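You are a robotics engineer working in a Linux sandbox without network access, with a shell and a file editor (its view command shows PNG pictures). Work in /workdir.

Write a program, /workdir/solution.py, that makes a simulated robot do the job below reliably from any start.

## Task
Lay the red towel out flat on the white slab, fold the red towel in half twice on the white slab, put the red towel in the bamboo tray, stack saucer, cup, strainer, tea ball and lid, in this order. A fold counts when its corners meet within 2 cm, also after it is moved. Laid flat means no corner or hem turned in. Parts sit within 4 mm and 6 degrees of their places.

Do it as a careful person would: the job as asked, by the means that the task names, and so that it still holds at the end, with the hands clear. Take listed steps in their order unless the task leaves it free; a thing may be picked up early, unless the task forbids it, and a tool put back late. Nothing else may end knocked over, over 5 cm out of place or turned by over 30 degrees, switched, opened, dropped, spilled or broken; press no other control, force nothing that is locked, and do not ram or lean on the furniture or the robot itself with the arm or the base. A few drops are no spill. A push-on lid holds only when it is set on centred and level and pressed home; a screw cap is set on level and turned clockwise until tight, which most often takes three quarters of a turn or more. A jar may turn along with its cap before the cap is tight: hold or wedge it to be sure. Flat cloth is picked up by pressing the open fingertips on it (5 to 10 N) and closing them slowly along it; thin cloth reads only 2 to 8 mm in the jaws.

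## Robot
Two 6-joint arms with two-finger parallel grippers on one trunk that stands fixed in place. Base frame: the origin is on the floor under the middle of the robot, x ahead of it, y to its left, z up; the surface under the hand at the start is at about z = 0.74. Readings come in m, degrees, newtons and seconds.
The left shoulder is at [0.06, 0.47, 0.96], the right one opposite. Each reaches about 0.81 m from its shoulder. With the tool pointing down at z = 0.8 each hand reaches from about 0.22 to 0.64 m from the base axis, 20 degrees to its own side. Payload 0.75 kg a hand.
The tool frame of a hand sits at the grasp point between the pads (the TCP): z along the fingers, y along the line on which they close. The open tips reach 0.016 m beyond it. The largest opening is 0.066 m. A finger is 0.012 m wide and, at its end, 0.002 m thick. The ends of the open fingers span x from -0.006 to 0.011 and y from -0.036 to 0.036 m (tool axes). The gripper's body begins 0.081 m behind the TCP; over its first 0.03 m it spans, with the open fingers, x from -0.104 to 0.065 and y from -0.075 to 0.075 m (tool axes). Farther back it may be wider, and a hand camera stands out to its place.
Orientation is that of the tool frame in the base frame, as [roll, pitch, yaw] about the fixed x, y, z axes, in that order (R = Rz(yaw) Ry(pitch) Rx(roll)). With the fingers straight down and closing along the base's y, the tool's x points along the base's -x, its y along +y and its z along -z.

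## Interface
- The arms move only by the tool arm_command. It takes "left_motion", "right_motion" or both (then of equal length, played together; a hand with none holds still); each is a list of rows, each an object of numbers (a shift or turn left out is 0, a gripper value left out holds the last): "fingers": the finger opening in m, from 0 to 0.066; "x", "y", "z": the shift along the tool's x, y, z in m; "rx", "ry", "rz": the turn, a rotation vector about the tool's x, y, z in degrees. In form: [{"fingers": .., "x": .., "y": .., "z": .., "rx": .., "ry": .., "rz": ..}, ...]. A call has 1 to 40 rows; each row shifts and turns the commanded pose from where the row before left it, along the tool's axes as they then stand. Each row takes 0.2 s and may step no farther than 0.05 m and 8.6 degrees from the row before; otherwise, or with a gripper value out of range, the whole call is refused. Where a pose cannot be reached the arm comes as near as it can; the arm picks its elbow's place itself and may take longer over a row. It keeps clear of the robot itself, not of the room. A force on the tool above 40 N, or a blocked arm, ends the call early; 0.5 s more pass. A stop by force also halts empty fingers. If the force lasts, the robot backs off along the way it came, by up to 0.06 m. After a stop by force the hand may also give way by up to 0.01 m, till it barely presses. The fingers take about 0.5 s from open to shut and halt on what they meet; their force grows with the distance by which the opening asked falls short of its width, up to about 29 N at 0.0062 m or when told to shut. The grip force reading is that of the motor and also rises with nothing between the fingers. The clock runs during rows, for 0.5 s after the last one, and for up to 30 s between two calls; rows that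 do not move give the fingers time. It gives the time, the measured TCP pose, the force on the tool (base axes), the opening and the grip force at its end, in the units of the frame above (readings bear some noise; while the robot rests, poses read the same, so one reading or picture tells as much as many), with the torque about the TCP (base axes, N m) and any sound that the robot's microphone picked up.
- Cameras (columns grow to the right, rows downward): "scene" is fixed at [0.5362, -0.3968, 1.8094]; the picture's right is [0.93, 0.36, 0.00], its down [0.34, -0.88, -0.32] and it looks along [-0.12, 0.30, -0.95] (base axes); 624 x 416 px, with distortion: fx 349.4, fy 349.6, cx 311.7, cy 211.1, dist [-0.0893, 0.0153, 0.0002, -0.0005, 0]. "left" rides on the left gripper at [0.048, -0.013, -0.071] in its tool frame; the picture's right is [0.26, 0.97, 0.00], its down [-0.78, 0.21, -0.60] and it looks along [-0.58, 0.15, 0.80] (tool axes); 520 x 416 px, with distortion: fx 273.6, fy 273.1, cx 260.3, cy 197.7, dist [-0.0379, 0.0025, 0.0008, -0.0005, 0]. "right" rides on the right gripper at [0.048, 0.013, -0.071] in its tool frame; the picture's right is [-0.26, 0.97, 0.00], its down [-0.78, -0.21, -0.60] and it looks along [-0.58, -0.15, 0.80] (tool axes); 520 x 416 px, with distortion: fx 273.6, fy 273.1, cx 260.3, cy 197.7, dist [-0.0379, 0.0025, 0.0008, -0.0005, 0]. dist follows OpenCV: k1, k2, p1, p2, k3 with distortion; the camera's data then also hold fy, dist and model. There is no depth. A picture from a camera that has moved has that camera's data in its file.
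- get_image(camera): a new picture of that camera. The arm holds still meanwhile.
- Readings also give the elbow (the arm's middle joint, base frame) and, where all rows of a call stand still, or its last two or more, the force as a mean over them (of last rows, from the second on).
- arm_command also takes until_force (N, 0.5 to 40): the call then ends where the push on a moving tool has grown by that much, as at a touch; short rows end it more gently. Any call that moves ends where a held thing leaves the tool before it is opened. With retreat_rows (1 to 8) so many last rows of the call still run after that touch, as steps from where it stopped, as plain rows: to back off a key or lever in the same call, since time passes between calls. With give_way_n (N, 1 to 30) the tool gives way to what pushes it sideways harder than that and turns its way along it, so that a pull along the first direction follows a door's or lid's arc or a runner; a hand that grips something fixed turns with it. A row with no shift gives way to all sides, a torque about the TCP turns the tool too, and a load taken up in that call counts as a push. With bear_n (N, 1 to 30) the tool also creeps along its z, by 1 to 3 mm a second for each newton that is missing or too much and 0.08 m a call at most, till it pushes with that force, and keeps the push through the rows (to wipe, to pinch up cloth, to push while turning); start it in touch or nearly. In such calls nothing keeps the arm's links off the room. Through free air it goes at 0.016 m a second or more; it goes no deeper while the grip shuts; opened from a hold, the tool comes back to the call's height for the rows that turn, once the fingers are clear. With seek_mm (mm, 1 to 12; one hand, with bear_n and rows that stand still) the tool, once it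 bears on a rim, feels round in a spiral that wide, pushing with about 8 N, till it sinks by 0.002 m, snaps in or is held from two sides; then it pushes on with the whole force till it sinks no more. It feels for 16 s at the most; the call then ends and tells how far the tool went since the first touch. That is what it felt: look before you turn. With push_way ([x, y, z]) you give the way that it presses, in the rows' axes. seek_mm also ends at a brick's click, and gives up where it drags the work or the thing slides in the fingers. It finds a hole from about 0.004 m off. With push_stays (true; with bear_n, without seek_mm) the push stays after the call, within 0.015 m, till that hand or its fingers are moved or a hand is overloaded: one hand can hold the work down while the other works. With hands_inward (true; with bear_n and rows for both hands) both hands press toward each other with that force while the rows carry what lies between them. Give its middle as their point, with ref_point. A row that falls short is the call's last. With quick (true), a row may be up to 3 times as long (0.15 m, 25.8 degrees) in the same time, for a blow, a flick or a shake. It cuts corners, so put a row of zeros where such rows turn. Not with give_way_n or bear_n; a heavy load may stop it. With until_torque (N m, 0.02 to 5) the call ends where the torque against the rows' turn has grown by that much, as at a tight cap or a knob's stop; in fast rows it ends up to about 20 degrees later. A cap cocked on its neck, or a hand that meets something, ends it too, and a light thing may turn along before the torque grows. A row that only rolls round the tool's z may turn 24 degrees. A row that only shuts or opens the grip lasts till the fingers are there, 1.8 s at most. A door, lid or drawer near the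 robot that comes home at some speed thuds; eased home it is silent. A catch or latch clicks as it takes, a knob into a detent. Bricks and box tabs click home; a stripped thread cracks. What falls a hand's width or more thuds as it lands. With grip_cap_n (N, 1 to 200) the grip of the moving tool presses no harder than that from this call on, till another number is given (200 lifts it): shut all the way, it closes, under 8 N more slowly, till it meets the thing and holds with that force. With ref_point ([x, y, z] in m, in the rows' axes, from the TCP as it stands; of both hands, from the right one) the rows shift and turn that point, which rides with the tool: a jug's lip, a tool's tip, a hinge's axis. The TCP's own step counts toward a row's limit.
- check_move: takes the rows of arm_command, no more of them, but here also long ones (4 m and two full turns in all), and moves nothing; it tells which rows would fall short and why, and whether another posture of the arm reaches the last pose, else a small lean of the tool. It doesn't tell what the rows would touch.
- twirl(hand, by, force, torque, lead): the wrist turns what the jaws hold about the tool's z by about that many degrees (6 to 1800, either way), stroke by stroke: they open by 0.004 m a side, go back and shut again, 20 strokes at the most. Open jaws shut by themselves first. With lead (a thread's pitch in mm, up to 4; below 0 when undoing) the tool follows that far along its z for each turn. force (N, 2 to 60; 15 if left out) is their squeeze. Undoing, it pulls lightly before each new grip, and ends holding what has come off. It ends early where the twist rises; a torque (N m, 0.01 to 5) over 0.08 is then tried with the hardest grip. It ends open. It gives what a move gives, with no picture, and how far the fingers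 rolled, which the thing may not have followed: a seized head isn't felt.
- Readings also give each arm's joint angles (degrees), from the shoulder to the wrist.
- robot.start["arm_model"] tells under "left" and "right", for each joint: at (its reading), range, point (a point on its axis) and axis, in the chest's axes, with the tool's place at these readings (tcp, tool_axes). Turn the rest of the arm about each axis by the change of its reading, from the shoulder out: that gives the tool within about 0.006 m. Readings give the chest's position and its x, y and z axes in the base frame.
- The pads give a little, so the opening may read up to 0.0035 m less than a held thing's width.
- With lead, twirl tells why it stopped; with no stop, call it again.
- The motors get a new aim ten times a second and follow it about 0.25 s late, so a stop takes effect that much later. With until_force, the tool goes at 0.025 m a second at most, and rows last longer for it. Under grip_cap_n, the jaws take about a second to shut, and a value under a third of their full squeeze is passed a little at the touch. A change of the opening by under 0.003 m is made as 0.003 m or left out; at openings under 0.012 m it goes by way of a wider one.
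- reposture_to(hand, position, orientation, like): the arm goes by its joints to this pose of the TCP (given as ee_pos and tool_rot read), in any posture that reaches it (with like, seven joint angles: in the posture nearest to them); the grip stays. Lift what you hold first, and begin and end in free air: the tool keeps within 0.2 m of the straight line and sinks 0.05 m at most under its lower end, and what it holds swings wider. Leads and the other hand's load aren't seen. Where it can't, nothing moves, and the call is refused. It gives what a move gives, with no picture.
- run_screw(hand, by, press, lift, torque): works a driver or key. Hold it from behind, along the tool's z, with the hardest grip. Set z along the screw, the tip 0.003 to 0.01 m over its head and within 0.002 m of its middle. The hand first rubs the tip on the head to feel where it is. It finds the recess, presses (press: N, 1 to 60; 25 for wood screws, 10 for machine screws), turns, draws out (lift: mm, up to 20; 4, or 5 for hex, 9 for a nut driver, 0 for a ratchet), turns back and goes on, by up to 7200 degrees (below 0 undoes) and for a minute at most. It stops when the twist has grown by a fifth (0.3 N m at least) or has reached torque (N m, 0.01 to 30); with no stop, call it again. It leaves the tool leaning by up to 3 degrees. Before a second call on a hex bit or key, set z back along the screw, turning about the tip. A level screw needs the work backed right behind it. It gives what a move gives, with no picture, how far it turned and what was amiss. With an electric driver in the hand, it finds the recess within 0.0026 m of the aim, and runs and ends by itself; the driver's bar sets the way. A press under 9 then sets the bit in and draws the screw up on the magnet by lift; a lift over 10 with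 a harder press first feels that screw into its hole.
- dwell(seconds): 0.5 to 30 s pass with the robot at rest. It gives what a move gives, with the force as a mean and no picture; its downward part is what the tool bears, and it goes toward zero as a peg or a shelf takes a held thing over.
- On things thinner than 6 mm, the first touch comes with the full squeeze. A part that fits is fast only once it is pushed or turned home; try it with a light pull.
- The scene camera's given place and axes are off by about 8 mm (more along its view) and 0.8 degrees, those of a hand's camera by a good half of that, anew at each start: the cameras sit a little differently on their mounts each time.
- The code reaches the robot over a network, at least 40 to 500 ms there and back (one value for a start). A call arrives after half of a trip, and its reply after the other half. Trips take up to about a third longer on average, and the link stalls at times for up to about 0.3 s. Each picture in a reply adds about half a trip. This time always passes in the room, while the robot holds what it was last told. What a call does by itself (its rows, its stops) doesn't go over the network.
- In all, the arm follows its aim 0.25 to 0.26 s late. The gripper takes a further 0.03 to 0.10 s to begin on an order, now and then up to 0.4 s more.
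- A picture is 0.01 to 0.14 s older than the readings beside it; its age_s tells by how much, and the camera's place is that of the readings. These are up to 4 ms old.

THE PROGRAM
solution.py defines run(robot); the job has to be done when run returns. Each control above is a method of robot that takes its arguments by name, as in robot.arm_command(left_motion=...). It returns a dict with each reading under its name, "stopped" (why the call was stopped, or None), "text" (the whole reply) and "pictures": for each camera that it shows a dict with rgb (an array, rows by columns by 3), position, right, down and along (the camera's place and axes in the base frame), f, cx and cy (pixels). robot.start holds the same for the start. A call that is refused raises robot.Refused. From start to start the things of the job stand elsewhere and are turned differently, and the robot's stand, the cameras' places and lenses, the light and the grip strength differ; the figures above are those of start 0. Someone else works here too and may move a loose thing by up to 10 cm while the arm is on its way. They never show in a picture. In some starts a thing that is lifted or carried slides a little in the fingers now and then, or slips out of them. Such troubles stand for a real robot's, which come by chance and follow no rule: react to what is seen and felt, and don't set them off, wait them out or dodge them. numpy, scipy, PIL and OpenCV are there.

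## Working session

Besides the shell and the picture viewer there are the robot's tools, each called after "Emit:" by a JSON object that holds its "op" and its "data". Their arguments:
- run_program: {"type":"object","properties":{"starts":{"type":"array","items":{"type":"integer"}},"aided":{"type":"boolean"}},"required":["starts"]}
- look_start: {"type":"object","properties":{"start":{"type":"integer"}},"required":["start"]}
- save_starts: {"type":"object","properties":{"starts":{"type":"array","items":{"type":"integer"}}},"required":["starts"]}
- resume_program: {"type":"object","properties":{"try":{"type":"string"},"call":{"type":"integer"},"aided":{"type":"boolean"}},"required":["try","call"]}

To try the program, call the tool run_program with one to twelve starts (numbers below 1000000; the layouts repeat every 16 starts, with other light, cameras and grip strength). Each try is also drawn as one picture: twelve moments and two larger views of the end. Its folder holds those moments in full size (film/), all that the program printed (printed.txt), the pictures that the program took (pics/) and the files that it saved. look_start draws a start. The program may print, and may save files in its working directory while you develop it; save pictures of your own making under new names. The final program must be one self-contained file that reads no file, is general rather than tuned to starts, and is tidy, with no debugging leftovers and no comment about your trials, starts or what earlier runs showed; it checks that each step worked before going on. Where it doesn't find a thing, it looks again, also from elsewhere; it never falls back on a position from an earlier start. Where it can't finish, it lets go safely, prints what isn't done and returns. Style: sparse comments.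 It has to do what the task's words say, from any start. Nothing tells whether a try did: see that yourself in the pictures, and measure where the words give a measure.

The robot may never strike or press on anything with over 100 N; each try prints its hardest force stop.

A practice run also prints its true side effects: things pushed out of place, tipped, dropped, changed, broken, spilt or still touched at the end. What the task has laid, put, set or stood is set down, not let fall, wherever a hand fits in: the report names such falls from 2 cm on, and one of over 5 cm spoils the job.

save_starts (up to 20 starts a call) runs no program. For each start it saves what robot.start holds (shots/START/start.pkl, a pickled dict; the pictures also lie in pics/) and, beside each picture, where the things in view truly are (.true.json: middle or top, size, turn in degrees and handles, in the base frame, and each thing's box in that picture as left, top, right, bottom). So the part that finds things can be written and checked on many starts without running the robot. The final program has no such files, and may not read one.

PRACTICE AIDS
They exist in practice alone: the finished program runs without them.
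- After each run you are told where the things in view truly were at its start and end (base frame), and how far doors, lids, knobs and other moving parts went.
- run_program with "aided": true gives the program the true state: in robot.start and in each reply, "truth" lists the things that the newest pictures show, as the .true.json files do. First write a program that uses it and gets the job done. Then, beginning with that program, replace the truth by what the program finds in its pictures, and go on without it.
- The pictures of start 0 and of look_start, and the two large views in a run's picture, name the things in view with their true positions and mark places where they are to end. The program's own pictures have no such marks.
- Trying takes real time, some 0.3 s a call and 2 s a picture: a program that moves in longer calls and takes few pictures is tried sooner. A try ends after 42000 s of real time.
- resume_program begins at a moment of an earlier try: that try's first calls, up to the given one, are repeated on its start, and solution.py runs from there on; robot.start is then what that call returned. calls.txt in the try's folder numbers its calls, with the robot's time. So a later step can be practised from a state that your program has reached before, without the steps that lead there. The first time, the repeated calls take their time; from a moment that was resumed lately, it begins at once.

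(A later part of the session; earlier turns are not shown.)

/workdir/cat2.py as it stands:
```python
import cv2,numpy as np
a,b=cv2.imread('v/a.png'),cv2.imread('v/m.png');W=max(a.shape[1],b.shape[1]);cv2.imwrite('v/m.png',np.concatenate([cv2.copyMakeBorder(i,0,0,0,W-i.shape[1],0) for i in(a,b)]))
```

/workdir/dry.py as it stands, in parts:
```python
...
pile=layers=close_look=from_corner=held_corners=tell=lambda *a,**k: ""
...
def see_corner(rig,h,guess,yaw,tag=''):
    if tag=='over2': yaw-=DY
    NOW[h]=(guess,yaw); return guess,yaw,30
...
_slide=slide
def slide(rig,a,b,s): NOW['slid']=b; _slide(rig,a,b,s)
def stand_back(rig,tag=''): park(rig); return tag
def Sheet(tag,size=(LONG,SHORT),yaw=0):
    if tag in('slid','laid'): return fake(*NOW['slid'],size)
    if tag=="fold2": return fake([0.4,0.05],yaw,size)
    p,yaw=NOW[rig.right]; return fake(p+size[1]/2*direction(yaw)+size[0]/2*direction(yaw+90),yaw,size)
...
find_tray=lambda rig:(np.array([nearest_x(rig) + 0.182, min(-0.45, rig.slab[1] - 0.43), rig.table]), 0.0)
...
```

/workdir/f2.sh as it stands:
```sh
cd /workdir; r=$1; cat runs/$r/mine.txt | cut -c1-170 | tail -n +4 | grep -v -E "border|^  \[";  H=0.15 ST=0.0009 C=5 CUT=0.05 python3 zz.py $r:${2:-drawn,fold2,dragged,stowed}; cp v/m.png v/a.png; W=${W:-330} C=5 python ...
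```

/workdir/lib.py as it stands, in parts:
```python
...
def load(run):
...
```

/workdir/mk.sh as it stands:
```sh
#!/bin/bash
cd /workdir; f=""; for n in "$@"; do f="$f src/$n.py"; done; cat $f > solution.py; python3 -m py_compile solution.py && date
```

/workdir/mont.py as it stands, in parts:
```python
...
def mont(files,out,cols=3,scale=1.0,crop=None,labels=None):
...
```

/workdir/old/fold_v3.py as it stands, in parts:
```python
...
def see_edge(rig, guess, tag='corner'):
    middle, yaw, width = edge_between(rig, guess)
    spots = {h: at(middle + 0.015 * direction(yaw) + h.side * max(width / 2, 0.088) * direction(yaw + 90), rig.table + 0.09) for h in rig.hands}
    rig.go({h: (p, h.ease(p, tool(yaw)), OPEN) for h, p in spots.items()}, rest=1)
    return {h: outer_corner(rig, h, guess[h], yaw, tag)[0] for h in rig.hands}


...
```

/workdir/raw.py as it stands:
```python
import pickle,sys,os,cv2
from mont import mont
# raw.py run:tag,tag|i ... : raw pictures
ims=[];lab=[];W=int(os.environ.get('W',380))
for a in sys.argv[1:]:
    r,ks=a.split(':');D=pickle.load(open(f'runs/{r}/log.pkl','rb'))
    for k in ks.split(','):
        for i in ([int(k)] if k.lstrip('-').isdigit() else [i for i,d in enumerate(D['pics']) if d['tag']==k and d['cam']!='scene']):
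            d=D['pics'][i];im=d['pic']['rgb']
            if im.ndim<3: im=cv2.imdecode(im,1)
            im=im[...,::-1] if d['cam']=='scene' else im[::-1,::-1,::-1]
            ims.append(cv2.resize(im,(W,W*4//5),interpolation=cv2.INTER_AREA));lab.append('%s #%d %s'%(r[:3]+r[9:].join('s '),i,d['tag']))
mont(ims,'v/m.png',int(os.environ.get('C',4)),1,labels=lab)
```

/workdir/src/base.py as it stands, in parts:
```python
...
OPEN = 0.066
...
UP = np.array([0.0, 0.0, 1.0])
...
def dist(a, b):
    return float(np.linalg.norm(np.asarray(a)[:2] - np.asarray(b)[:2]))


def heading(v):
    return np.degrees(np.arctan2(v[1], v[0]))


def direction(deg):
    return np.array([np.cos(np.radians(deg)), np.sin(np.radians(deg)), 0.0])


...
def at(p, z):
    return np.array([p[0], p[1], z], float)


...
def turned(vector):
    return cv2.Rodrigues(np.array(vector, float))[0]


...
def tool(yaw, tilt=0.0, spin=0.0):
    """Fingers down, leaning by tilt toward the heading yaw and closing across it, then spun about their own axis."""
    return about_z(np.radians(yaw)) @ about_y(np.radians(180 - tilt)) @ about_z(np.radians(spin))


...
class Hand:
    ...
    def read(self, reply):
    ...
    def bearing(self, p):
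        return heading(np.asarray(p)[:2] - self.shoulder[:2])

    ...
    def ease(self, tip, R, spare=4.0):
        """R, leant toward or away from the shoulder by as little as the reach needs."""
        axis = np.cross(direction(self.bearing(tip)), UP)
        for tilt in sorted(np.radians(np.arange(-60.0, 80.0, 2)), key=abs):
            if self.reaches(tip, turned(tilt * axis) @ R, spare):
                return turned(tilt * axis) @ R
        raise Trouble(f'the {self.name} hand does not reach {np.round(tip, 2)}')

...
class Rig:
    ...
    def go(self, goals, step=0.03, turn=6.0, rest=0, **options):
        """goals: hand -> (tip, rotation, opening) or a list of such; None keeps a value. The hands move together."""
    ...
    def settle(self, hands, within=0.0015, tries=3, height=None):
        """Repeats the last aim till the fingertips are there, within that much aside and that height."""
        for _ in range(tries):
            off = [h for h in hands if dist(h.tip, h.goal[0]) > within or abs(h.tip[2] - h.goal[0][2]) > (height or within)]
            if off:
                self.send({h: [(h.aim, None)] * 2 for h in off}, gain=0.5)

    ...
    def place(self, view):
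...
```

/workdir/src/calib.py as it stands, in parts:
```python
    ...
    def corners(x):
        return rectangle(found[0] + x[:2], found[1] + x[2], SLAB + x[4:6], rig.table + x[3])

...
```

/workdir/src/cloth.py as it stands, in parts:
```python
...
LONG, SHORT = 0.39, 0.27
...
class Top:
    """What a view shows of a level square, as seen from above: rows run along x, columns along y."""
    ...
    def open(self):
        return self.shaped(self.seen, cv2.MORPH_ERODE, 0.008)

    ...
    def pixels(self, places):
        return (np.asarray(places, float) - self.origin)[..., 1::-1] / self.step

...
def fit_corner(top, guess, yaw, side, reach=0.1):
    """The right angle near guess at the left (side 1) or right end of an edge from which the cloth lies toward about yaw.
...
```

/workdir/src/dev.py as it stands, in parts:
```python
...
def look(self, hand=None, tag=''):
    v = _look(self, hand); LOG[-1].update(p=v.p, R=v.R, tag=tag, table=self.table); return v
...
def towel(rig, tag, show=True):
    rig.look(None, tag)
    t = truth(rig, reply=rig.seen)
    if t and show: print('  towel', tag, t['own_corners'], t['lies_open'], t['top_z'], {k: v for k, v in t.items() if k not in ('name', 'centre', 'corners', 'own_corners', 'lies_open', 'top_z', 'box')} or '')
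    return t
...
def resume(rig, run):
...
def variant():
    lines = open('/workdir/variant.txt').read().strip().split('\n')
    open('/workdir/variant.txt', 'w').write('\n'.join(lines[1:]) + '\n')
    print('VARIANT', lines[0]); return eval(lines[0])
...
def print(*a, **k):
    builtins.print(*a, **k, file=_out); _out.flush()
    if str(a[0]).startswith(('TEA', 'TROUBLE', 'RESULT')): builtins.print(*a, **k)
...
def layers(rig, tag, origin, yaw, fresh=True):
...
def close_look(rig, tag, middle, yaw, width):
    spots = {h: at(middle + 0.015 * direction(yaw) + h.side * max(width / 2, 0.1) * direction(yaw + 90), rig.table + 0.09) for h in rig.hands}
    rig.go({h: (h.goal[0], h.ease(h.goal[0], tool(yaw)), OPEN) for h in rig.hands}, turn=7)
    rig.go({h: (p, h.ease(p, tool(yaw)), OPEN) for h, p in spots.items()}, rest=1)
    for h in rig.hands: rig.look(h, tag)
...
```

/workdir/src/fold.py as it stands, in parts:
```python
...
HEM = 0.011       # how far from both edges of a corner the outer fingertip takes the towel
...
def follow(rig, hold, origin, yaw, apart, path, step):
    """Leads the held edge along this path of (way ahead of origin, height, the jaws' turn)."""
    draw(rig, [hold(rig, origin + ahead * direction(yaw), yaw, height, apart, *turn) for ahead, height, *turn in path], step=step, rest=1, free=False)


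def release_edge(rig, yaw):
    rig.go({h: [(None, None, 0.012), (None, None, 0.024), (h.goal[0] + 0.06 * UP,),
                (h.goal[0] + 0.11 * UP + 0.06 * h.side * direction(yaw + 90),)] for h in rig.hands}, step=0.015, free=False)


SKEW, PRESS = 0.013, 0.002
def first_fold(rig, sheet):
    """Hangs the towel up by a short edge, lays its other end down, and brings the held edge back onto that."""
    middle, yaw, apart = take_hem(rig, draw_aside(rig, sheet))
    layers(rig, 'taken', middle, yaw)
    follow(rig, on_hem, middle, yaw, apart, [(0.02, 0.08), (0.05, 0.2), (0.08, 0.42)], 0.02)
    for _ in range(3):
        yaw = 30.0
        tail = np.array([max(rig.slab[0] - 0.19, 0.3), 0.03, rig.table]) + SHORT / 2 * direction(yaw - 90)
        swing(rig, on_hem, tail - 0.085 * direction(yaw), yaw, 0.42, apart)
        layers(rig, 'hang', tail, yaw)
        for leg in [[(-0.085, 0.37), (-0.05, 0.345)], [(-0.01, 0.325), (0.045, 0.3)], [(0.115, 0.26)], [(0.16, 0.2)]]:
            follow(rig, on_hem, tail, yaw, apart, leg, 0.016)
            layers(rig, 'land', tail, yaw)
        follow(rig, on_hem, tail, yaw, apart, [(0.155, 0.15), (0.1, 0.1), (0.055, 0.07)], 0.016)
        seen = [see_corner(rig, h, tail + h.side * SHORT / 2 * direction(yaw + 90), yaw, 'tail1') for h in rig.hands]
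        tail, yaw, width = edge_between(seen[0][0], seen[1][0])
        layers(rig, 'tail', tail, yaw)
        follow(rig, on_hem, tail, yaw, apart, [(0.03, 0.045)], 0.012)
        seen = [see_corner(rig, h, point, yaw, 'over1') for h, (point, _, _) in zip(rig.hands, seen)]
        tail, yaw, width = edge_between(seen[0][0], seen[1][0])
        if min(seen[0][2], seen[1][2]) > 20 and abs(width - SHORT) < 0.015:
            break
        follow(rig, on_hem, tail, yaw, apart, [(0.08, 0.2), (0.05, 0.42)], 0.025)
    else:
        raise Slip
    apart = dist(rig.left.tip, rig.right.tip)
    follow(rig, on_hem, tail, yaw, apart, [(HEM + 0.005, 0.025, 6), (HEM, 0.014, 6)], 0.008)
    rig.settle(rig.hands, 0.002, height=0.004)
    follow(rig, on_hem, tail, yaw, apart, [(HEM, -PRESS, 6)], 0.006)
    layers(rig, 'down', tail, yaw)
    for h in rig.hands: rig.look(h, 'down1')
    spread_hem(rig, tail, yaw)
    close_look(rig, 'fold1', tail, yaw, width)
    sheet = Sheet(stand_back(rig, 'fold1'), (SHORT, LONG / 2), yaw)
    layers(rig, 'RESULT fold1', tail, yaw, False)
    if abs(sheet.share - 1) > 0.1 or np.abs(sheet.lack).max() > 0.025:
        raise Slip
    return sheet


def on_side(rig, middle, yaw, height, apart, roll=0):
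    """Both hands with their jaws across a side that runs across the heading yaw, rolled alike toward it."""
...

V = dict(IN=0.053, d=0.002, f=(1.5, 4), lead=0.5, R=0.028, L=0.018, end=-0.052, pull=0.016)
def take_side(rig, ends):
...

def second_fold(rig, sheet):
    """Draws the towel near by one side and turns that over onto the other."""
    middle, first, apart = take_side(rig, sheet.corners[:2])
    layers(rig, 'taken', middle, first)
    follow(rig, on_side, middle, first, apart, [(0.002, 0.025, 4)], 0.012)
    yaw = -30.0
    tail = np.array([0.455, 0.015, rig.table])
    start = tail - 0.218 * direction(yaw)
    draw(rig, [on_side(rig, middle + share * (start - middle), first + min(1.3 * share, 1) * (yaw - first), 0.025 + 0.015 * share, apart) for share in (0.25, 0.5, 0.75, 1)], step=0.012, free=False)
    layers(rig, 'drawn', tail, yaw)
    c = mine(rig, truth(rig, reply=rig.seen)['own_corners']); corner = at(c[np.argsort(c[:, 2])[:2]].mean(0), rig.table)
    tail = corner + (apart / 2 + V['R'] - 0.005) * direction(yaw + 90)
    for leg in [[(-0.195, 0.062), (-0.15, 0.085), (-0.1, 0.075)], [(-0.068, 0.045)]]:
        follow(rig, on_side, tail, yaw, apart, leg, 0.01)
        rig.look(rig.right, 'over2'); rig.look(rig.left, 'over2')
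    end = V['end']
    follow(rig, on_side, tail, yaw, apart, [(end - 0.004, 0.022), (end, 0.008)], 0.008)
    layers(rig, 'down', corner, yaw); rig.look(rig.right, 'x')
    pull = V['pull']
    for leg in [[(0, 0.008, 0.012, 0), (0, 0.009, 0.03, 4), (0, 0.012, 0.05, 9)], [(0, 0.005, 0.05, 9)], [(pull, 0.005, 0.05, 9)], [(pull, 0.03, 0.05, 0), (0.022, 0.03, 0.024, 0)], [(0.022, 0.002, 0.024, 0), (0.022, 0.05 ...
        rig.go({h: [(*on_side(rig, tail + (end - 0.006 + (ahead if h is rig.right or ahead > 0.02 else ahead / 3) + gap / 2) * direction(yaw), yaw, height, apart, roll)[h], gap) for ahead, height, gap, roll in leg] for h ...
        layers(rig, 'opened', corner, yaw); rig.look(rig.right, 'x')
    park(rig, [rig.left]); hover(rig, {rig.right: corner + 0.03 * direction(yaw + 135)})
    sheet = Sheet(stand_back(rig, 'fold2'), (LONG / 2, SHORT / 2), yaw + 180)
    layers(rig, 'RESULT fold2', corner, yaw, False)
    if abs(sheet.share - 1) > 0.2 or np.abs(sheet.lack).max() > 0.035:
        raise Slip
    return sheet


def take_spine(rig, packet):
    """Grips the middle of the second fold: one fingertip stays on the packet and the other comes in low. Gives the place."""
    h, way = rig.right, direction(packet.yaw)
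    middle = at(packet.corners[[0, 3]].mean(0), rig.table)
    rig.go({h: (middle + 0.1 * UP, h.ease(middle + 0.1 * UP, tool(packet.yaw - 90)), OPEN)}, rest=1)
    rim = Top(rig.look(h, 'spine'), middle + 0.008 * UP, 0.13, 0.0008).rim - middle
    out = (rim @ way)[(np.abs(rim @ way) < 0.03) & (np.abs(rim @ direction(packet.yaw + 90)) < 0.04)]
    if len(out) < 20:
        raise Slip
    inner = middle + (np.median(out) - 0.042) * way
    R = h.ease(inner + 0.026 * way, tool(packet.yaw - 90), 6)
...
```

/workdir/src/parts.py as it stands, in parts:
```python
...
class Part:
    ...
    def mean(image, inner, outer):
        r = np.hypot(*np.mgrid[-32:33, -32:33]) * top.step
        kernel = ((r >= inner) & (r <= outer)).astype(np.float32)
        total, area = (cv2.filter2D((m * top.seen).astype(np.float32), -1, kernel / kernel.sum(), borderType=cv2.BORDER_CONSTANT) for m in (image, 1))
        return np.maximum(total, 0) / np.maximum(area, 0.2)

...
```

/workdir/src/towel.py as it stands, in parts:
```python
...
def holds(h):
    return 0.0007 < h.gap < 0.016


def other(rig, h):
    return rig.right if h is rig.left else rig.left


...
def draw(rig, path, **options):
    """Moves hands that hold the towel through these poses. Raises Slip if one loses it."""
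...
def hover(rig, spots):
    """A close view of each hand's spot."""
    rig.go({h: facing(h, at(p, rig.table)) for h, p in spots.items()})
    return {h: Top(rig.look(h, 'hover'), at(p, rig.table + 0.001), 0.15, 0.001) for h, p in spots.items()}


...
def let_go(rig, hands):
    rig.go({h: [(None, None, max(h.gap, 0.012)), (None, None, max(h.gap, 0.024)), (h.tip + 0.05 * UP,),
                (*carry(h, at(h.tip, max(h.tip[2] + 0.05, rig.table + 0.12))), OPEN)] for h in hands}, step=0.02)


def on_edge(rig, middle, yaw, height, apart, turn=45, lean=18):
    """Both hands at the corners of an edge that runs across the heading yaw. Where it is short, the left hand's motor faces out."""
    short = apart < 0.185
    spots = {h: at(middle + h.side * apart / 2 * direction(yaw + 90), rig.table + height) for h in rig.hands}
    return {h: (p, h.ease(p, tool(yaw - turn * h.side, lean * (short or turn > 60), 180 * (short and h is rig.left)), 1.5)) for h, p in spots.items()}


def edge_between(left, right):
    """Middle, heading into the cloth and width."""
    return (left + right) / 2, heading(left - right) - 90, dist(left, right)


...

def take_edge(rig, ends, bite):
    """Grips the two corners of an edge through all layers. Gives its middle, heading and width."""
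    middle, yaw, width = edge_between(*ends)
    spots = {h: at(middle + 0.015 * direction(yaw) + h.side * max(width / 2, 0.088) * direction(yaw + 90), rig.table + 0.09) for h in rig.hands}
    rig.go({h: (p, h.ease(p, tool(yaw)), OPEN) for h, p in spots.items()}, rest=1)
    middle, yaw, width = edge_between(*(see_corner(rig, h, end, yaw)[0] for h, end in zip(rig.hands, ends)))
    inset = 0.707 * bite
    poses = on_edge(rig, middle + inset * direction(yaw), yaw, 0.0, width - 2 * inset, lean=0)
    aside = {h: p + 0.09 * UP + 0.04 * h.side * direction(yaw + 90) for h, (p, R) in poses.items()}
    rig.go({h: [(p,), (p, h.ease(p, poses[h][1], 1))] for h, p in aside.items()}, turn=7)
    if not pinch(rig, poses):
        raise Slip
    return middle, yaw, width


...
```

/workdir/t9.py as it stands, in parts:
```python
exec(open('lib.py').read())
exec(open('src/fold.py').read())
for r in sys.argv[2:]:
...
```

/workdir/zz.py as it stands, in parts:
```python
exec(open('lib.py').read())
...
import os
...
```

View /workdir/v/m.png

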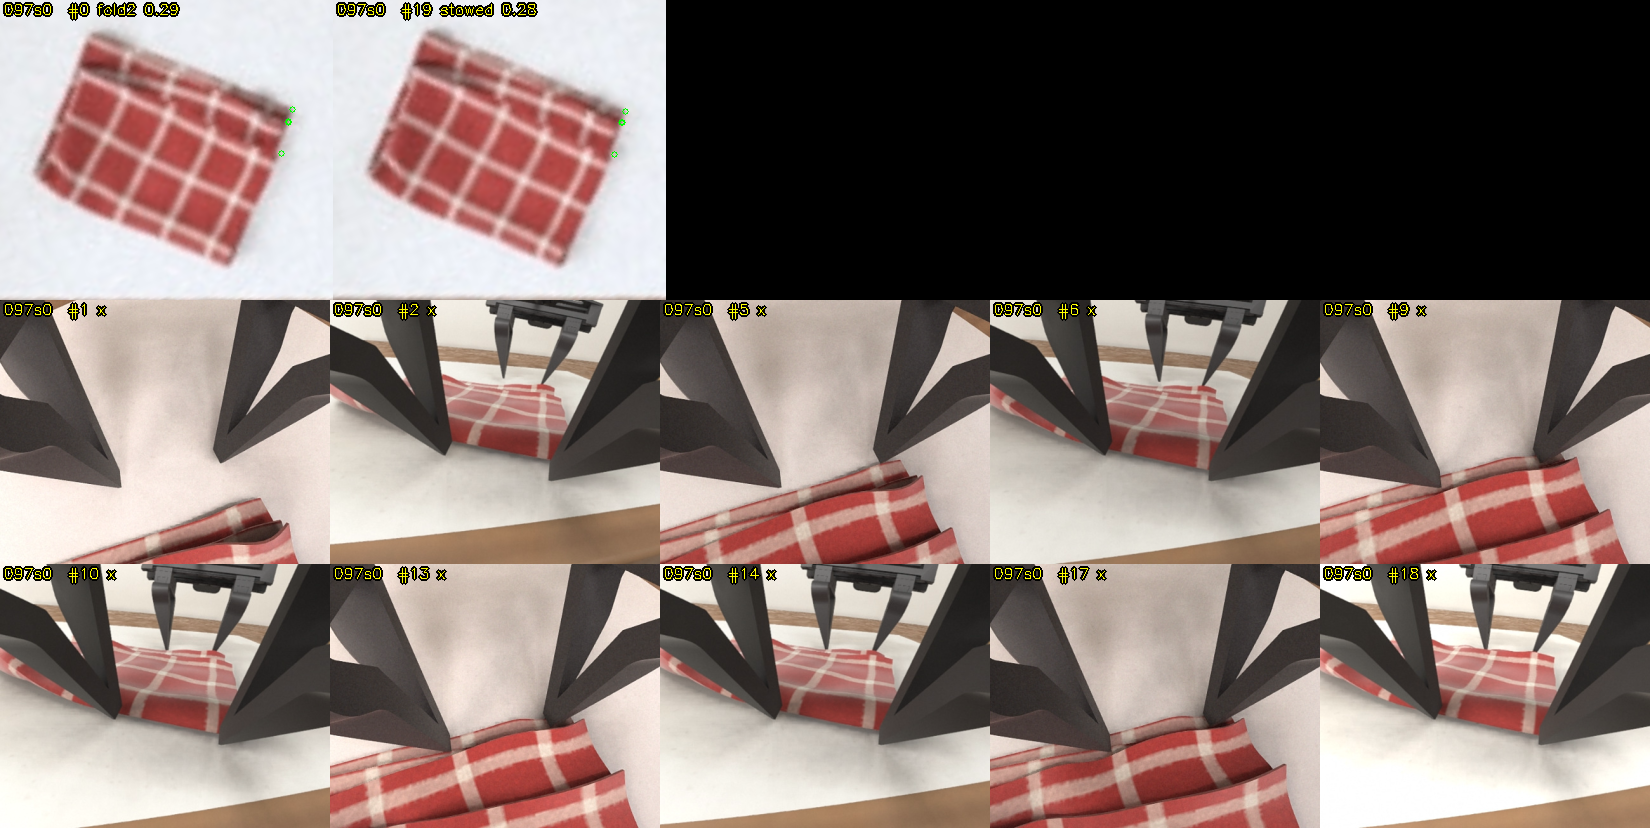

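```bash
cd /workdir; cat runs/089_start0/mine.txt | cut -c1-200 | head -40; W=400 C=4 python3 raw.py 089_start0:over1,down1,fold1,corner
```

```text
  [laid t=178] [[551, 155, 5], [536, -236, 1], [270, -236, 2], [287, 141, 20]] open 0.96 top 0.76
   border 0.236
   sheet 0.999 yaw -2 [ 99. 104.  99. 110.] [8. 8. 7. 1.] [3. 6. 8. 5.]
  [slid t=192] [[555, 100, 5], [540, -289, 1], [271, -292, 2], [287, 93, 21]] open 0.99 top 0.761
   border 0.236
   sheet 1.024 yaw -2 [100.  98. 103.  95.] [-1.  2.  2.  1.] [5. 6. 9. 4.]
    corner left [552. 100.] yaw -90 legs 54
    corner right [281.  96.] yaw -88 legs 41
  pinch left [0.5112 0.0883] tilt 4 down [ 0.1 -1.6  4.4] shut [ -9.1 -10.6   1.4] gap 0.0065 t 210.7
  pinch right [0.3226 0.0858] tilt 9 down [0.2 2.7 2.7] shut [15.5 -5.4  2.7] gap 0.0037 t 210.7
taken t=211 pairs 387 382 cross 202 267 all 460 [[1, 107, 7], [388, 115, 1], [380, -152, 2], [3, -95, 3]] hands [21, 85, 1] [17, -79, 3] 0.0065 0.0037
hang t=223 pairs 341 323 cross 163 256 all 395 [[-110, 77, 403], [-53, 125, 70], [-40, -131, 74], [-97, -85, 389]] hands [-86, 83, 428] [-88, -78, 407] 0.0022 0.0024
land t=225 pairs 333 320 cross 168 255 all 392 [[-75, 84, 329], [-34, 132, 2], [-14, -122, 1], [-63, -83, 315]] hands [-50, 85, 355] [-53, -76, 333] 0.0022 0.0024
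land t=228 pairs 292 271 cross 170 254 all 352 [[20, 87, 285], [-30, 141, 2], [2, -111, 1], [33, -81, 268]] hands [44, 86, 310] [43, -73, 286] 0.0022 0.0024
land t=230 pairs 259 260 cross 169 267 all 341 [[89, 88, 241], [-6, 131, 4], [-5, -136, 1], [108, -80, 228]] hands [113, 85, 266] [114, -74, 247] 0.0022 0.0024
land t=232 pairs 228 240 cross 166 267 all 319 [[135, 88, 179], [-5, 131, 4], [-6, -137, 1], [153, -77, 171]] hands [159, 86, 206] [158, -74, 192] 0.0022 0.0024
    tail1 left [302.  27.] yaw 32 legs 11
    tail1 right [ 435. -211.] yaw 32 legs 21
tail t=236 pairs 68 88 cross 173 267 all 267 [[35, 93, 41], [-5, 135, 4], [-2, -132, 1], [47, -79, 50]] hands [55, 92, 71] [57, -68, 67] 0.0022 0.0024
    over1 left [295.  25.] yaw 29 legs 45
    over1 right [ 434. -212.] yaw 31 legs 39
down t=245 pairs 32 37 cross 204 272 all 272 [[8, 105, 3], [2, 137, 4], [-1, -135, 1], [3, -98, 3]] hands [9, 78, 4] [11, -81, 3] 0.0022 0.0024
   opened left [-3.  -6.6  5. ] 0.0445
   opened right [0.3 5.4 4.1] 0.0438
opened t=248 pairs 7 6 cross 277 278 all 283 [[-3, 143, 6], [1, 139, 1], [1, -140, 1], [3, -134, 2]] hands [8, 95, 5] [11, -96, 4] 0.0445 0.0438
  [fold1 t=257] [[290, 24, 6], [296, 21, 3], [435, -216, 1], [433, -208, 10]] open 0.52 top 0.753
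   border 0.236
   sheet 1.065 yaw 31 [103. 112. 100. 111.] [ 5. -9.  7. -8.] [4. 7. 3. 6.]
RESULT fold1 t=257 pairs 7 12 cross 273 275 all 280 [[-5, 139, 6], [-1, 133, 3], [-1, -142, 1], [1, -134, 10]]
    corner left [458. 122.] yaw -60 legs 53
    corner right [289.  23.] yaw -56 legs 45
  pinch left [0.4514 0.0979] tilt 0 down [-0.2  0.5 -0.5] shut [ 0.4  1.6 -0.5] gap 0.0 t 279.1
  pinch right [0.3137 0.0168] tilt 0 down [-0.6 -0.2  1.6] shut [0.9 2.4 1.1] gap 0.0029 t 279.1
RESULT slip ['line 1427, in second_fold', 'line 971, in take_edge']
```

View /workdir/v/m.png

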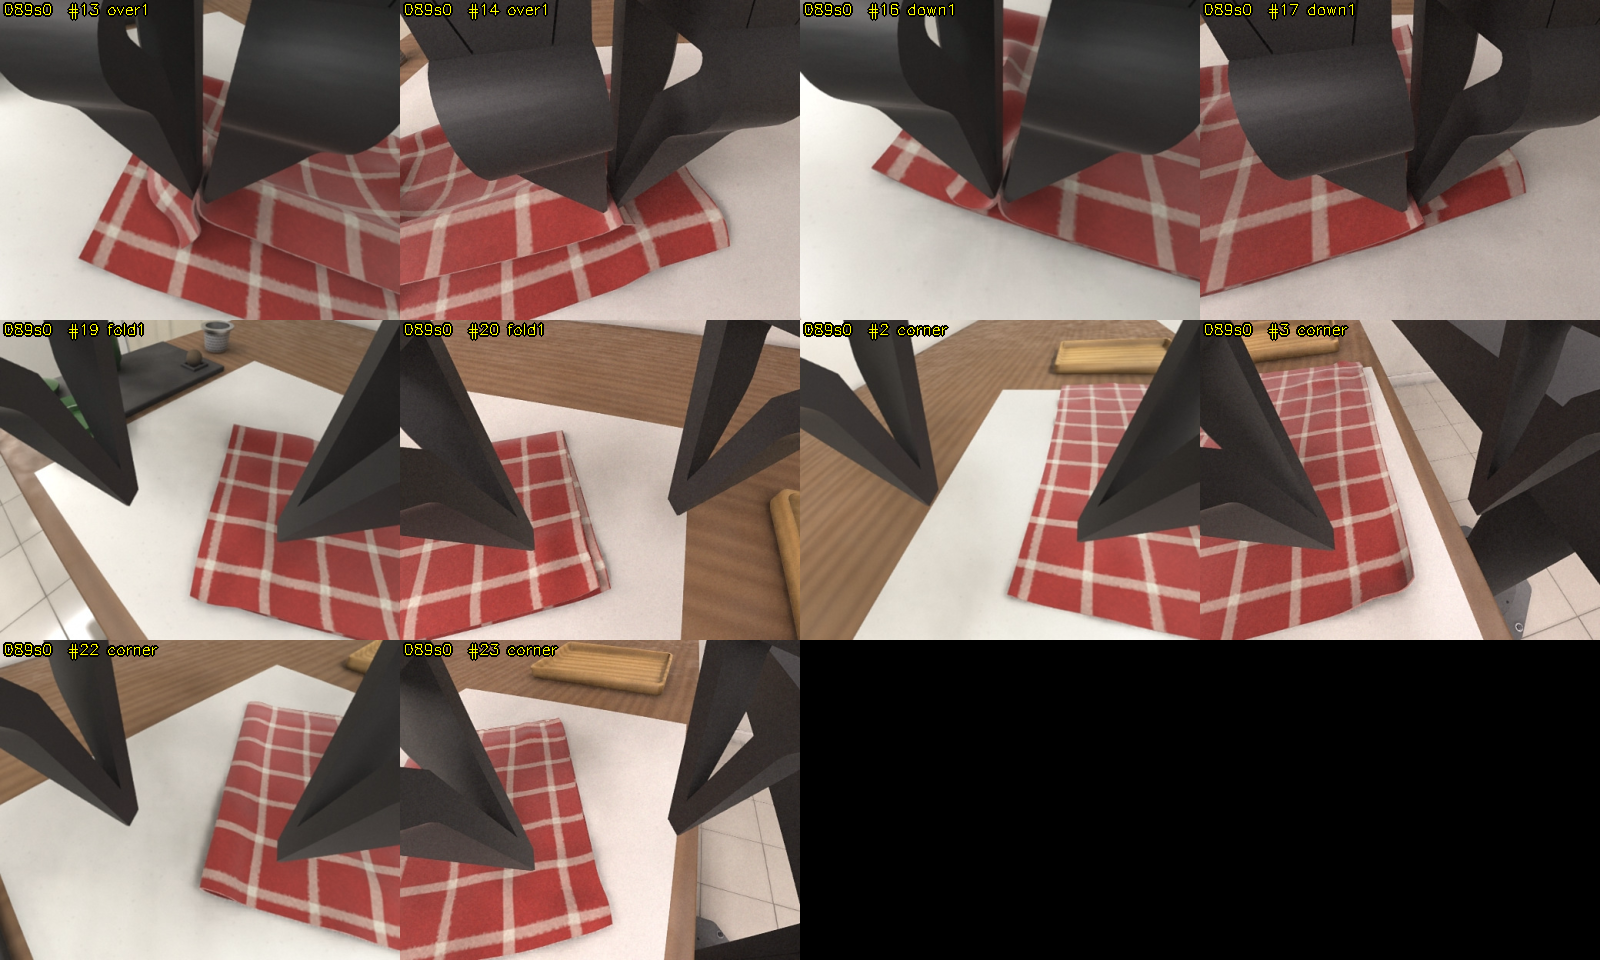

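```bash
cd /workdir && cat lib.py; cat > /tmp/t.py <<'E'
exec(open('lib.py').read())
D=load('096_start0'); ims=[]
for i,d in enumerate(D['pics']):
    if d['tag']=='over2' or i==12:
        t=next(t for t in d['truth'] if t['name']=='red towel'); c=D['mine'](t['own_corners'])
        g=at(c[2],D['state']['table']+0.002)
        if d['cam']=='left': g=g+0.195*direction(66)
        top=Top(d['v'],g,0.13,0.0008)
        im=np.ascontiguousarray(np.clip(top.rgb*225,0,255).astype(np.uint8)[...,::-1])
        for p in top.pixels(top.rim).astype(int): im[p[1],p[0]]=(255,0,0)
        r=fit_corner(top,g,60,-1) if d['cam']=='right' else fit_corner(top,g,150,-1)
        print(i,d['cam'],((r[0]-g)*1000).round(),r[1:])
        cv2.circle(im,tuple(int(v) for v in top.pixels(r[0])),3,(0,255,0),1); ims.append(im[::-1,::-1])
mont(ims,'v/a.png',5,1)
E
python3 /tmp/t.py; W=325 C=5 python3 raw.py 096_start0:over2,12; python3 cat2.py
```

```text
import pickle,json,time,sys
exec(''.join(open(f'src/{n}.py').read() for n in 'base cam calib cloth towel flat tray parts'.split()))
np.set_printoptions(precision=4, suppress=True, linewidth=200)
from mont import mont
def load(run):
    D=pickle.load(open(f'runs/{run}/log.pkl','rb')); S=D['state']
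    for d in D['pics']:
        if d['pic']['rgb'].ndim<3: d['pic']['rgb']=cv2.imdecode(d['pic']['rgb'],1)
        if 'p' in d:
            v=View(d['pic']); v.p,v.R=d['p'],d['R']; v.white=S['white'][d['cam']]; v.clear=np.ones(v.rgb.shape[:2],np.uint8); v.hand=d['cam']!='scene'
            if d['cam']!='scene': v.clear[S['hands'][d['cam']][3]]=0
            d['v']=v
    s0=np.array(next(t for t in D['start0']['truth'] if t['name']=='white slab')['top'])
    D['mine']=lambda p:(np.array(p)-s0)@about_z(S['slab_yaw']).T+S['slab']
    D['T']={t['name']:t for d in D['pics'][::-1] for t in d['truth'] or []}
    return D
7 right [ 1. -0.  0.] (np.int64(64), np.float64(55.05436736547749))
8 left [  1. -18.   0.] (np.int64(150), np.float64(10.33416705812658))
9 right [ 1. -0.  0.] (np.int64(64), np.float64(52.37521230960248))
10 left [ 3. -6.  0.] (np.int64(156), np.float64(17.843440566124247))
12 right [2. 0. 0.] (np.int64(64), np.float64(30.291543884160617))
```

View /workdir/v/m.png

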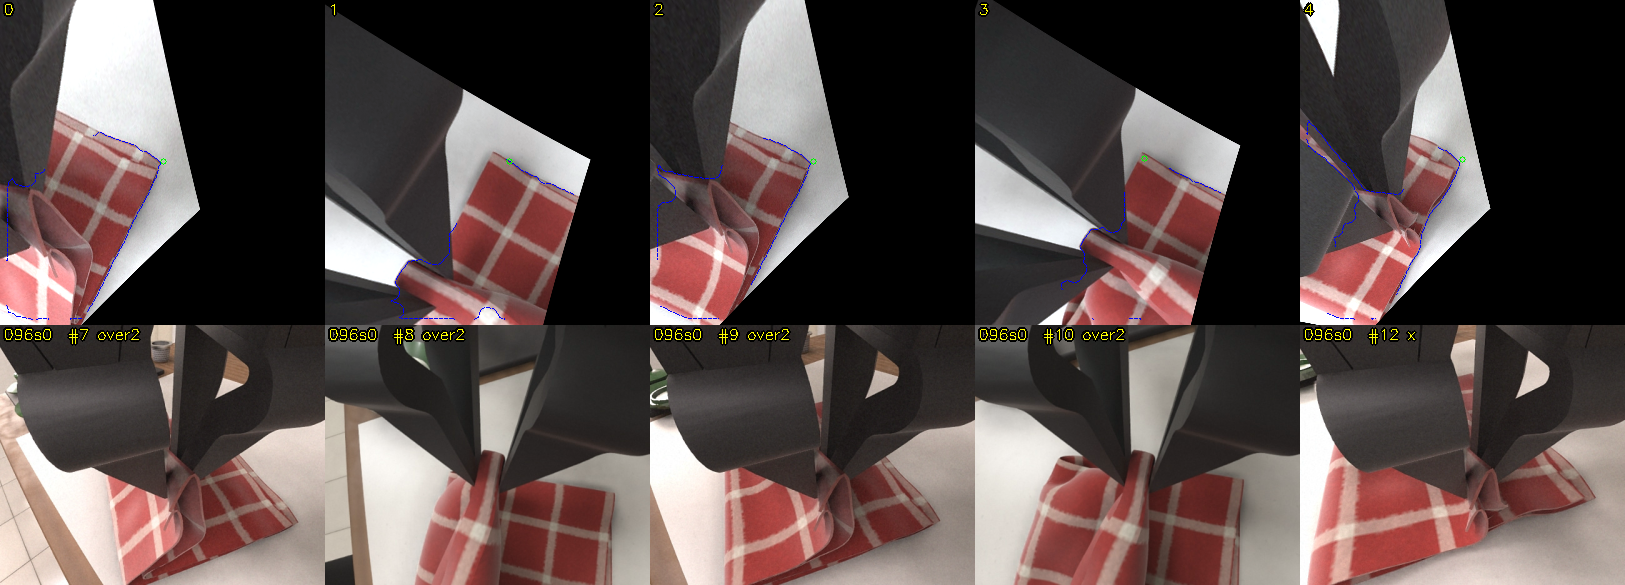

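```bash
cd /workdir && python3 - <<'E'
s=open('src/fold.py').read()
a=s.index('def release_edge'); b=s.index('SKEW, PRESS')
s=s[:a]+s[b:]
s=s.replace("    apart = dist(rig.left.tip, rig.right.tip)\n    follow(rig, on_hem, tail, yaw, apart, [(HEM + 0.005","    apart, tail = dist(rig.left.tip, rig.right.tip), tail + V['shift'] * direction(yaw - 90)\n    follow(rig, on_hem, tail, yaw, apart, [(HEM + 0.005")
s=s.replace("end=-0.052, pull=0.016)","end=-0.047, shift=0.013)")
s=s.replace("    close_look(rig, 'fold1', tail, yaw, width)\n","")
s=s.replace('''        for leg in [[(-0.085, 0.37), (-0.05, 0.345)], [(-0.01, 0.325), (0.045, 0.3)], [(0.115, 0.26)], [(0.16, 0.2)]]:
            follow(rig, on_hem, tail, yaw, apart, leg, 0.016)
            layers(rig, 'land', tail, yaw)
''','''        for leg in [[(-0.085, 0.37), (-0.05, 0.345), (-0.01, 0.325), (0.045, 0.3)], [(0.115, 0.26), (0.16, 0.2)]]:
            follow(rig, on_hem, tail, yaw, apart, leg, 0.016)
            layers(rig, 'land', tail, yaw)
''')
a=s.index('def second_fold')
s=s[:a]+'''def second_fold(rig, sheet):
    """Draws the towel near by one side and turns that over onto the other."""
    middle, first, apart = take_side(rig, sheet.corners[:2])
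    layers(rig, 'taken', middle, first)
    follow(rig, on_side, middle, first, apart, [(0.002, 0.025, 4)], 0.012)
    tail, yaw = np.array([0.455, 0.015, rig.table]), -30.0
    start = tail - 0.218 * direction(yaw)
    draw(rig, [on_side(rig, middle + share * (start - middle), first + min(1.3 * share, 1) * (yaw - first), 0.025 + 0.015 * share, apart)
               for share in (0.25, 0.5, 0.75, 1)], step=0.012, free=False)
    tail, half = tail + 0.015 * direction(yaw - 90), apart / 2 + V['R'] - 0.002
    for leg in [(-0.195, 0.062), (-0.15, 0.085)], [(-0.1, 0.078)], [(-0.066, 0.052)], [(V['end'] - 0.005, 0.028)]:
        follow(rig, on_side, tail, yaw, apart, leg, 0.01)
        corner, _, legs = see_corner(rig, rig.right, tail + half * direction(yaw - 90), yaw + 90, 'over2')
        edge = see_edge(rig, rig.left, corner + 0.165 * direction(yaw + 90), yaw)
        if edge is not None and legs > 15:
            yaw = heading(edge - corner) - 90
        if legs > 15:
            tail = corner + half * direction(yaw + 90)
        layers(rig, 'over %.0f' % yaw, corner, yaw, False)
    follow(rig, on_side, tail, yaw, apart, [(V['end'], 0.013)], 0.008)
    layers(rig, 'down', corner, yaw); rig.look(rig.right, 'x')
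    for leg in [[(0, 0.013, 0.012, 0), (0, 0.014, 0.03, 4), (0, 0.018, 0.05, 9), (0, 0.03, 0.05, 0)], [(0.022, 0.03, 0.024, 0), (0.022, 0.004, 0.024, 0), (0.022, 0.05, 0.024, 0)]]:
        rig.go({h: [(*on_side(rig, tail + (V['end'] - 0.006 + ahead + gap / 2) * direction(yaw), yaw, height, apart, roll)[h], gap)
                    for ahead, height, gap, roll in leg] for h in rig.hands}, step=0.008, free=False)
        layers(rig, 'opened', corner, yaw); rig.look(rig.right, 'x')
    sheet = Sheet(stand_back(rig, 'fold2'), (LONG / 2, SHORT / 2), yaw + 180)
    pile(rig, 'RESULT fold2', yaw, False)
    if abs(sheet.share - 1) > 0.2 or np.abs(sheet.lack).max() > 0.035:
        raise Slip
    return sheet


def take_spine(rig, packet):
    """Grips the middle of the second fold: one fingertip stays on the packet and the other comes in low. Gives the place."""
    h, way = rig.right, direction(packet.yaw)
    middle = at(packet.corners[[0, 3]].mean(0), rig.table)
    rig.go({h: (middle + 0.1 * UP, h.ease(middle + 0.1 * UP, tool(packet.yaw - 90)), OPEN)}, rest=1)
    middle = see_edge(rig, h, middle, packet.yaw, 0.008)
    if middle is None:
        raise Slip
    inner = middle - 0.042 * way
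    R = h.ease(inner + 0.026 * way, tool(packet.yaw - 90), 6)

    def pose(gap, height=0.0):
        return inner + gap / 2 * way + height * UP, turned(min(0.006 / gap, 0.35) * direction(packet.yaw + 90)) @ R, gap

    rig.go({h: [pose(0.052, 0.06), pose(0.052, 0.03)]})
    rig.settle([h], 0.002)
    rig.go({h: pose(0.052)}, step=0.006, free=False)
    rig.look(h, 'x')
    for _ in range(3):
        if rig.go({h: [pose(gap) for gap in np.linspace(max(h.gap, 0.014), 0.014, 7)[1:]] + [(pose(0.008, 0.002)[0], None, 0)] * 2}, free=False):
            break
    rig.look(h, 'x'); pile(rig, 'spine shut', packet.yaw + 180, False)
    if not holds(h):
        raise Slip
    return inner


def stow(rig, packet):
    """Draws the packet by its spine into the tray."""
    h, (centre, yaw) = rig.right, find_tray(rig)
    start, way, back = take_spine(rig, packet), direction(packet.yaw), direction(yaw + 90)
    end = centre - 0.05 * back
    guides = np.array([start + 0.015 * way, start + 0.11 * direction(packet.yaw + 25), end + 0.4 * back - [0.12, 0, 0], end + 0.22 * back])
    draw(rig, [{h: (guides[0] + 0.03 * UP,)}], step=0.008, free=False)
    path = [(np.array([(1 - u) ** 3, 3 * u * (1 - u) ** 2, 3 * u * u * (1 - u), u ** 3]) @ guides + 0.03 * UP, np.interp(u, (0, 0.7), (packet.yaw - 90, yaw + 180)))
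            for u in np.linspace(0, 1, 10)[1:]]
    draw(rig, [{h: (p, h.ease(p, tool(turn)))} for p, turn in path], step=0.015, free=False)
    pile(rig, 'dragged', yaw + 90)
    path = [end + behind * back + height * UP for behind, height in ((0.17, 0.055), (0.11, 0.055), (0.06, 0.04), (0.02, 0.028), (0, 0.014))]
    draw(rig, [{h: (p, tool(min(yaw + 180, h.bearing(p) + 169)))} for p in path], step=0.01, free=False)
    let_go(rig, [h])
    hover(rig, {h: centre + [0.09, 0.06, 0]})
    Sheet(stand_back(rig, 'stowed'), (LONG / 2, SHORT / 2), yaw - 90)
    pile(rig, 'RESULT stowed', yaw + 90, False)
'''
open('src/fold.py','w').write(s)
s=open('src/towel.py').read()
a=s.index('def on_edge'); b=s.index('def edge_between'); s=s[:a]+s[b:]
a=s.index('def take_edge'); b=s.index('def slide')
s=s[:a]+'''def see_edge(rig, h, guess, yaw, height=0.002):
    """guess, moved along the heading yaw onto the cloth's outline, or None."""
    rim = Top(rig.look(h, 'edge'), at(guess, rig.table + height), 0.13, 0.0008).rim - guess
    out, aside = rim @ direction(yaw), rim @ direction(yaw + 90)
    out = out[(np.abs(out) < 0.028) & (np.abs(aside) < 0.025)]
    return guess + np.median(out) * direction(yaw) if len(out) > 12 else None


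'''+s[b:]
open('src/towel.py','w').write(s)
E
cat > src/e46.py <<'E'

def job(rig):
    resume(rig, '087'); V.update(variant())
    sheet = Sheet(stand_back(rig, 'laid'))
    try: stow(rig, second_fold(rig, first_fold(rig, sheet)))
    except Slip:
        import traceback; print('RESULT slip', [l.split(', ', 1)[1] for l in traceback.format_exc().split('\n') if 'File' in l][1:])
E
python3 dry.py 2>&1 | grep -v -E "lay_out|first_fold" | head -24; echo "dict()" > variant.txt; ./mk.sh base cam calib cloth dev towel flat tray fold e46; ls -d runs/087*
```

```text
== 0.448 -0.02 0.24
  second_fold:1315                           apart 28 joint 8.1 stand 11 low 83 tilt 23
== 0.448 0.03 0.145
  second_fold:1315                           apart 28 joint 8.1 stand 11 low 83 tilt 23
== 0.448 0.08 0.2
  second_fold:1315                           apart 28 joint 8.1 stand 11 low 83 tilt 23
== 0.498 -0.07 0.23
  second_fold:1315                           apart 28 joint 7.7 stand 11 low 82 tilt 23
== 0.498 0.03 0.24
  second_fold:1315                           apart 28 joint 7.7 stand 11 low 82 tilt 23
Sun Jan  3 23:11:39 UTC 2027
runs/087_start0
runs/087_start1
runs/087_start10
runs/087_start11
runs/087_start12
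runs/087_start2
runs/087_start3
runs/087_start4
runs/087_start5
runs/087_start6
runs/087_start7
runs/087_start8
```

Emit:
{"op": "resume_program", "data": {"try": "097_start0", "call": 98, "aided": true}}

```text
start 0: the program ran to its end; ended at 297 s after 75 calls; force stops 0; side effects: towel tray was pushed out of place; tea towel is still touched; picture: runs/098_start0/film.png
truly, at the start (base frame, m): red towel middle [0.526, 0.111, 0.76], its own corners [[0.582, 0.207, 0.742], [0.473, 0.121, 0.741], [0.503, -0.007, 0.741], [0.597, 0.148, 0.744]], 25% lying open; white slab top [0.448, -0.02, 0.74], turned -90.0 degrees; towel tray top [0.464, -0.36, 0.746], turned -104.0 degrees; green saucer middle [0.318, 0.258, 0.757], turned -25.0 degrees; green tea cup middle [0.421, 0.372, 0.783], turned -90.0 degrees; tea strainer middle [0.634, 0.316, 0.761], turned 72.0 degrees; pressed tea ball middle [0.535, 0.277, 0.762], turned -91.0 degrees; green cup lid middle [0.309, 0.372, 0.766], turned 86.0 degrees; tea board middle [0.423, 0.325, 0.747], turned -90.0 degrees
truly, at the end (base frame, m): red towel middle [0.415, 0.048, 1.013], its own corners [[0.349, 0.086, 1.164], [0.32, 0.134, 0.841], [0.469, -0.048, 0.807], [0.464, -0.043, 1.128]], 11% lying open; white slab top [0.448, -0.02, 0.74], turned -90.0 degrees; towel tray top [0.425, -0.448, 0.746], turned -90.0 degrees; green saucer middle [0.318, 0.258, 0.757], turned -25.0 degrees; green tea cup middle [0.421, 0.372, 0.783], turned -90.0 degrees; tea strainer middle [0.634, 0.316, 0.761], turned 72.0 degrees; pressed tea ball middle [0.535, 0.277, 0.762], turned -91.0 degrees; green cup lid middle [0.309, 0.372, 0.766], turned 86.0 degrees
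RESULT slip ['line 1386, in first_fold']
```

```bash
cd /workdir && W=330 bash f2.sh 098_start0 fold1,fold2,stowed | grep -v "      at"
```

```text
   sheet 0.999 yaw -2 [ 99. 104.  99. 110.] [8. 8. 7. 1.] [3. 6. 8. 5.]
   sheet 1.025 yaw -2 [101. 104. 109.  91.] [3. 2. 1. 1.] [ 4.  5. 10.  4.]
    corner left [552. 102.] yaw -90 legs 55
    corner right [281.  98.] yaw -88 legs 41
  pinch left [0.5115 0.0906] tilt 4 down [3.2 2.4 1.6] shut [ 2.8 -0.6  2.7] gap 0.0015 t 207.1
  pinch right [0.3224 0.0874] tilt 9 down [-0.5  0.8  2.5] shut [-0.4  3.1  8.3] gap 0.0 t 207.1
   opened left [ 5.6 -4.4  3.2] 0.0274
   opened right [0.4 6.8 4.9] 0.0279
opened t=209 pairs 377 381 cross 265 269 all 475 [[0, 143, 1], [375, 115, 1], [370, -154, 2], [-10, -122, 6]] hands [17, 106, 3] [11, -103, 4] 0.0274 0.0279
    corner left [556. 109.] yaw -85 legs 40
    corner right [297. 112.] yaw -95 legs 45
  pinch left [0.5146 0.0982] tilt 3 down [ 5.1 -2.4  7.2] shut [-3.1 -6.8  1.6] gap 0.0029 t 223.9
  pinch right [0.3374 0.1008] tilt 15 down [3.3 3.4 3.2] shut [14.3  0.2  5. ] gap 0.0021 t 223.9
taken t=224 pairs 378 389 cross 191 270 all 456 [[4, 101, 1], [382, 118, 1], [383, -152, 2], [-1, -90, 3]] hands [18, 86, 2] [11, -74, 5] 0.0029 0.0021
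hang t=236 pairs 335 335 cross 174 252 all 404 [[-101, 87, 417], [-70, 158, 91], [-57, -91, 57], [-96, -86, 390]] hands [-86, 85, 434] [-90, -76, 406] 0.0025 0.0019
land t=240 pairs 315 281 cross 178 269 all 380 [[32, 91, 303], [23, 185, 3], [-41, -76, 1], [35, -84, 271]] hands [46, 85, 319] [41, -73, 287] 0.0025 0.0019
land t=243 pairs 248 260 cross 177 268 all 346 [[147, 87, 199], [27, 182, 4], [-36, -78, 1], [156, -88, 176]] hands [161, 81, 214] [159, -78, 193] 0.0025 0.0021
    tail1 left [298.  86.] yaw 14 legs 48
    tail1 right [ 423. -160.] yaw 18 legs 14
tail t=247 pairs 113 98 cross 178 268 all 277 [[23, 42, 62], [1, 136, 4], [-48, -127, 1], [36, -135, 50]] hands [37, 37, 78] [42, -123, 65] 0.0025 0.0021
    over1 left [298.  86.] yaw 15 legs 40
    over1 right [ 398. -171.] yaw 25 legs 19
hang t=257 pairs 334 334 cross 176 256 all 402 [[-99, 88, 416], [-79, 159, 90], [-65, -94, 59], [-97, -87, 391]] hands [-85, 85, 433] [-91, -76, 407] 0.0025 0.0021
land t=261 pairs 314 280 cross 179 269 all 378 [[31, 93, 303], [23, 183, 2], [-44, -78, 1], [33, -83, 270]] hands [45, 85, 319] [40, -73, 286] 0.0025 0.0021
land t=264 pairs 246 259 cross 178 268 all 345 [[147, 89, 197], [25, 181, 4], [-34, -80, 1], [155, -88, 177]] hands [160, 83, 213] [159, -77, 194] 0.0025 0.0021
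    tail1 left [296.  84.] yaw 16 legs 48
    tail1 right [ 424. -160.] yaw 18 legs 13
tail t=268 pairs 112 98 cross 178 268 all 277 [[24, 42, 63], [2, 135, 4], [-47, -128, 1], [36, -136, 53]] hands [38, 36, 78] [42, -123, 68] 0.0025 0.0021
    over1 left [297.  84.] yaw 16 legs 38
    over1 right [ 401. -172.] yaw 28 legs 19
hang t=278 pairs 337 334 cross 177 256 all 404 [[-101, 88, 416], [-57, 157, 89], [-56, -98, 60], [-96, -87, 391]] hands [-87, 85, 433] [-89, -77, 408] 0.0025 0.0021
land t=282 pairs 313 282 cross 179 270 all 380 [[32, 92, 301], [38, 185, 2], [-51, -69, 1], [33, -84, 270]] hands [45, 84, 317] [39, -74, 286] 0.0025 0.0021
land t=285 pairs 244 265 cross 178 269 all 344 [[147, 90, 199], [35, 184, 4], [-40, -74, 1], [157, -86, 178]] hands [161, 83, 214] [160, -76, 194] 0.0025 0.0021
    tail1 left [304.  91.] yaw 12 legs 49
    tail1 right [ 427. -157.] yaw 14 legs 14
tail t=289 pairs 112 105 cross 180 269 all 279 [[17, 43, 63], [1, 136, 4], [-57, -126, 1], [34, -136, 52]] hands [30, 36, 79] [40, -123, 67] 0.0025 0.0021
    over1 left [304.  91.] yaw 12 legs 38
    over1 right [ 454. -109.] yaw 0 legs 11
RESULT slip ['line 1386, in first_fold']
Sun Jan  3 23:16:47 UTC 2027Traceback (most recent call last):
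  File "/workdir/zz.py", line 14, in <module>
    mont(ims,'v/m.png',int(os.environ.get('C',3)),1,labels=lab)
    ~~~~^^^^^^^^^^^^^^^^^^^^^^^^^^^^^^^^^^^^^^^^^^^^^^^^^^^^^^^
  File "/workdir/mont.py", line 12, in mont
    H=max(i.shape[0] for i in ims);W=max(i.shape[1] for i in ims)
ValueError: max() iterable argument is empty
Traceback (most recent call last):
  File "/workdir/raw.py", line 13, in <module>
    mont(ims,'v/m.png',int(os.environ.get('C',4)),1,labels=lab)
    ~~~~^^^^^^^^^^^^^^^^^^^^^^^^^^^^^^^^^^^^^^^^^^^^^^^^^^^^^^^
  File "/workdir/mont.py", line 12, in mont
    H=max(i.shape[0] for i in ims);W=max(i.shape[1] for i in ims)
ValueError: max() iterable argument is empty
```

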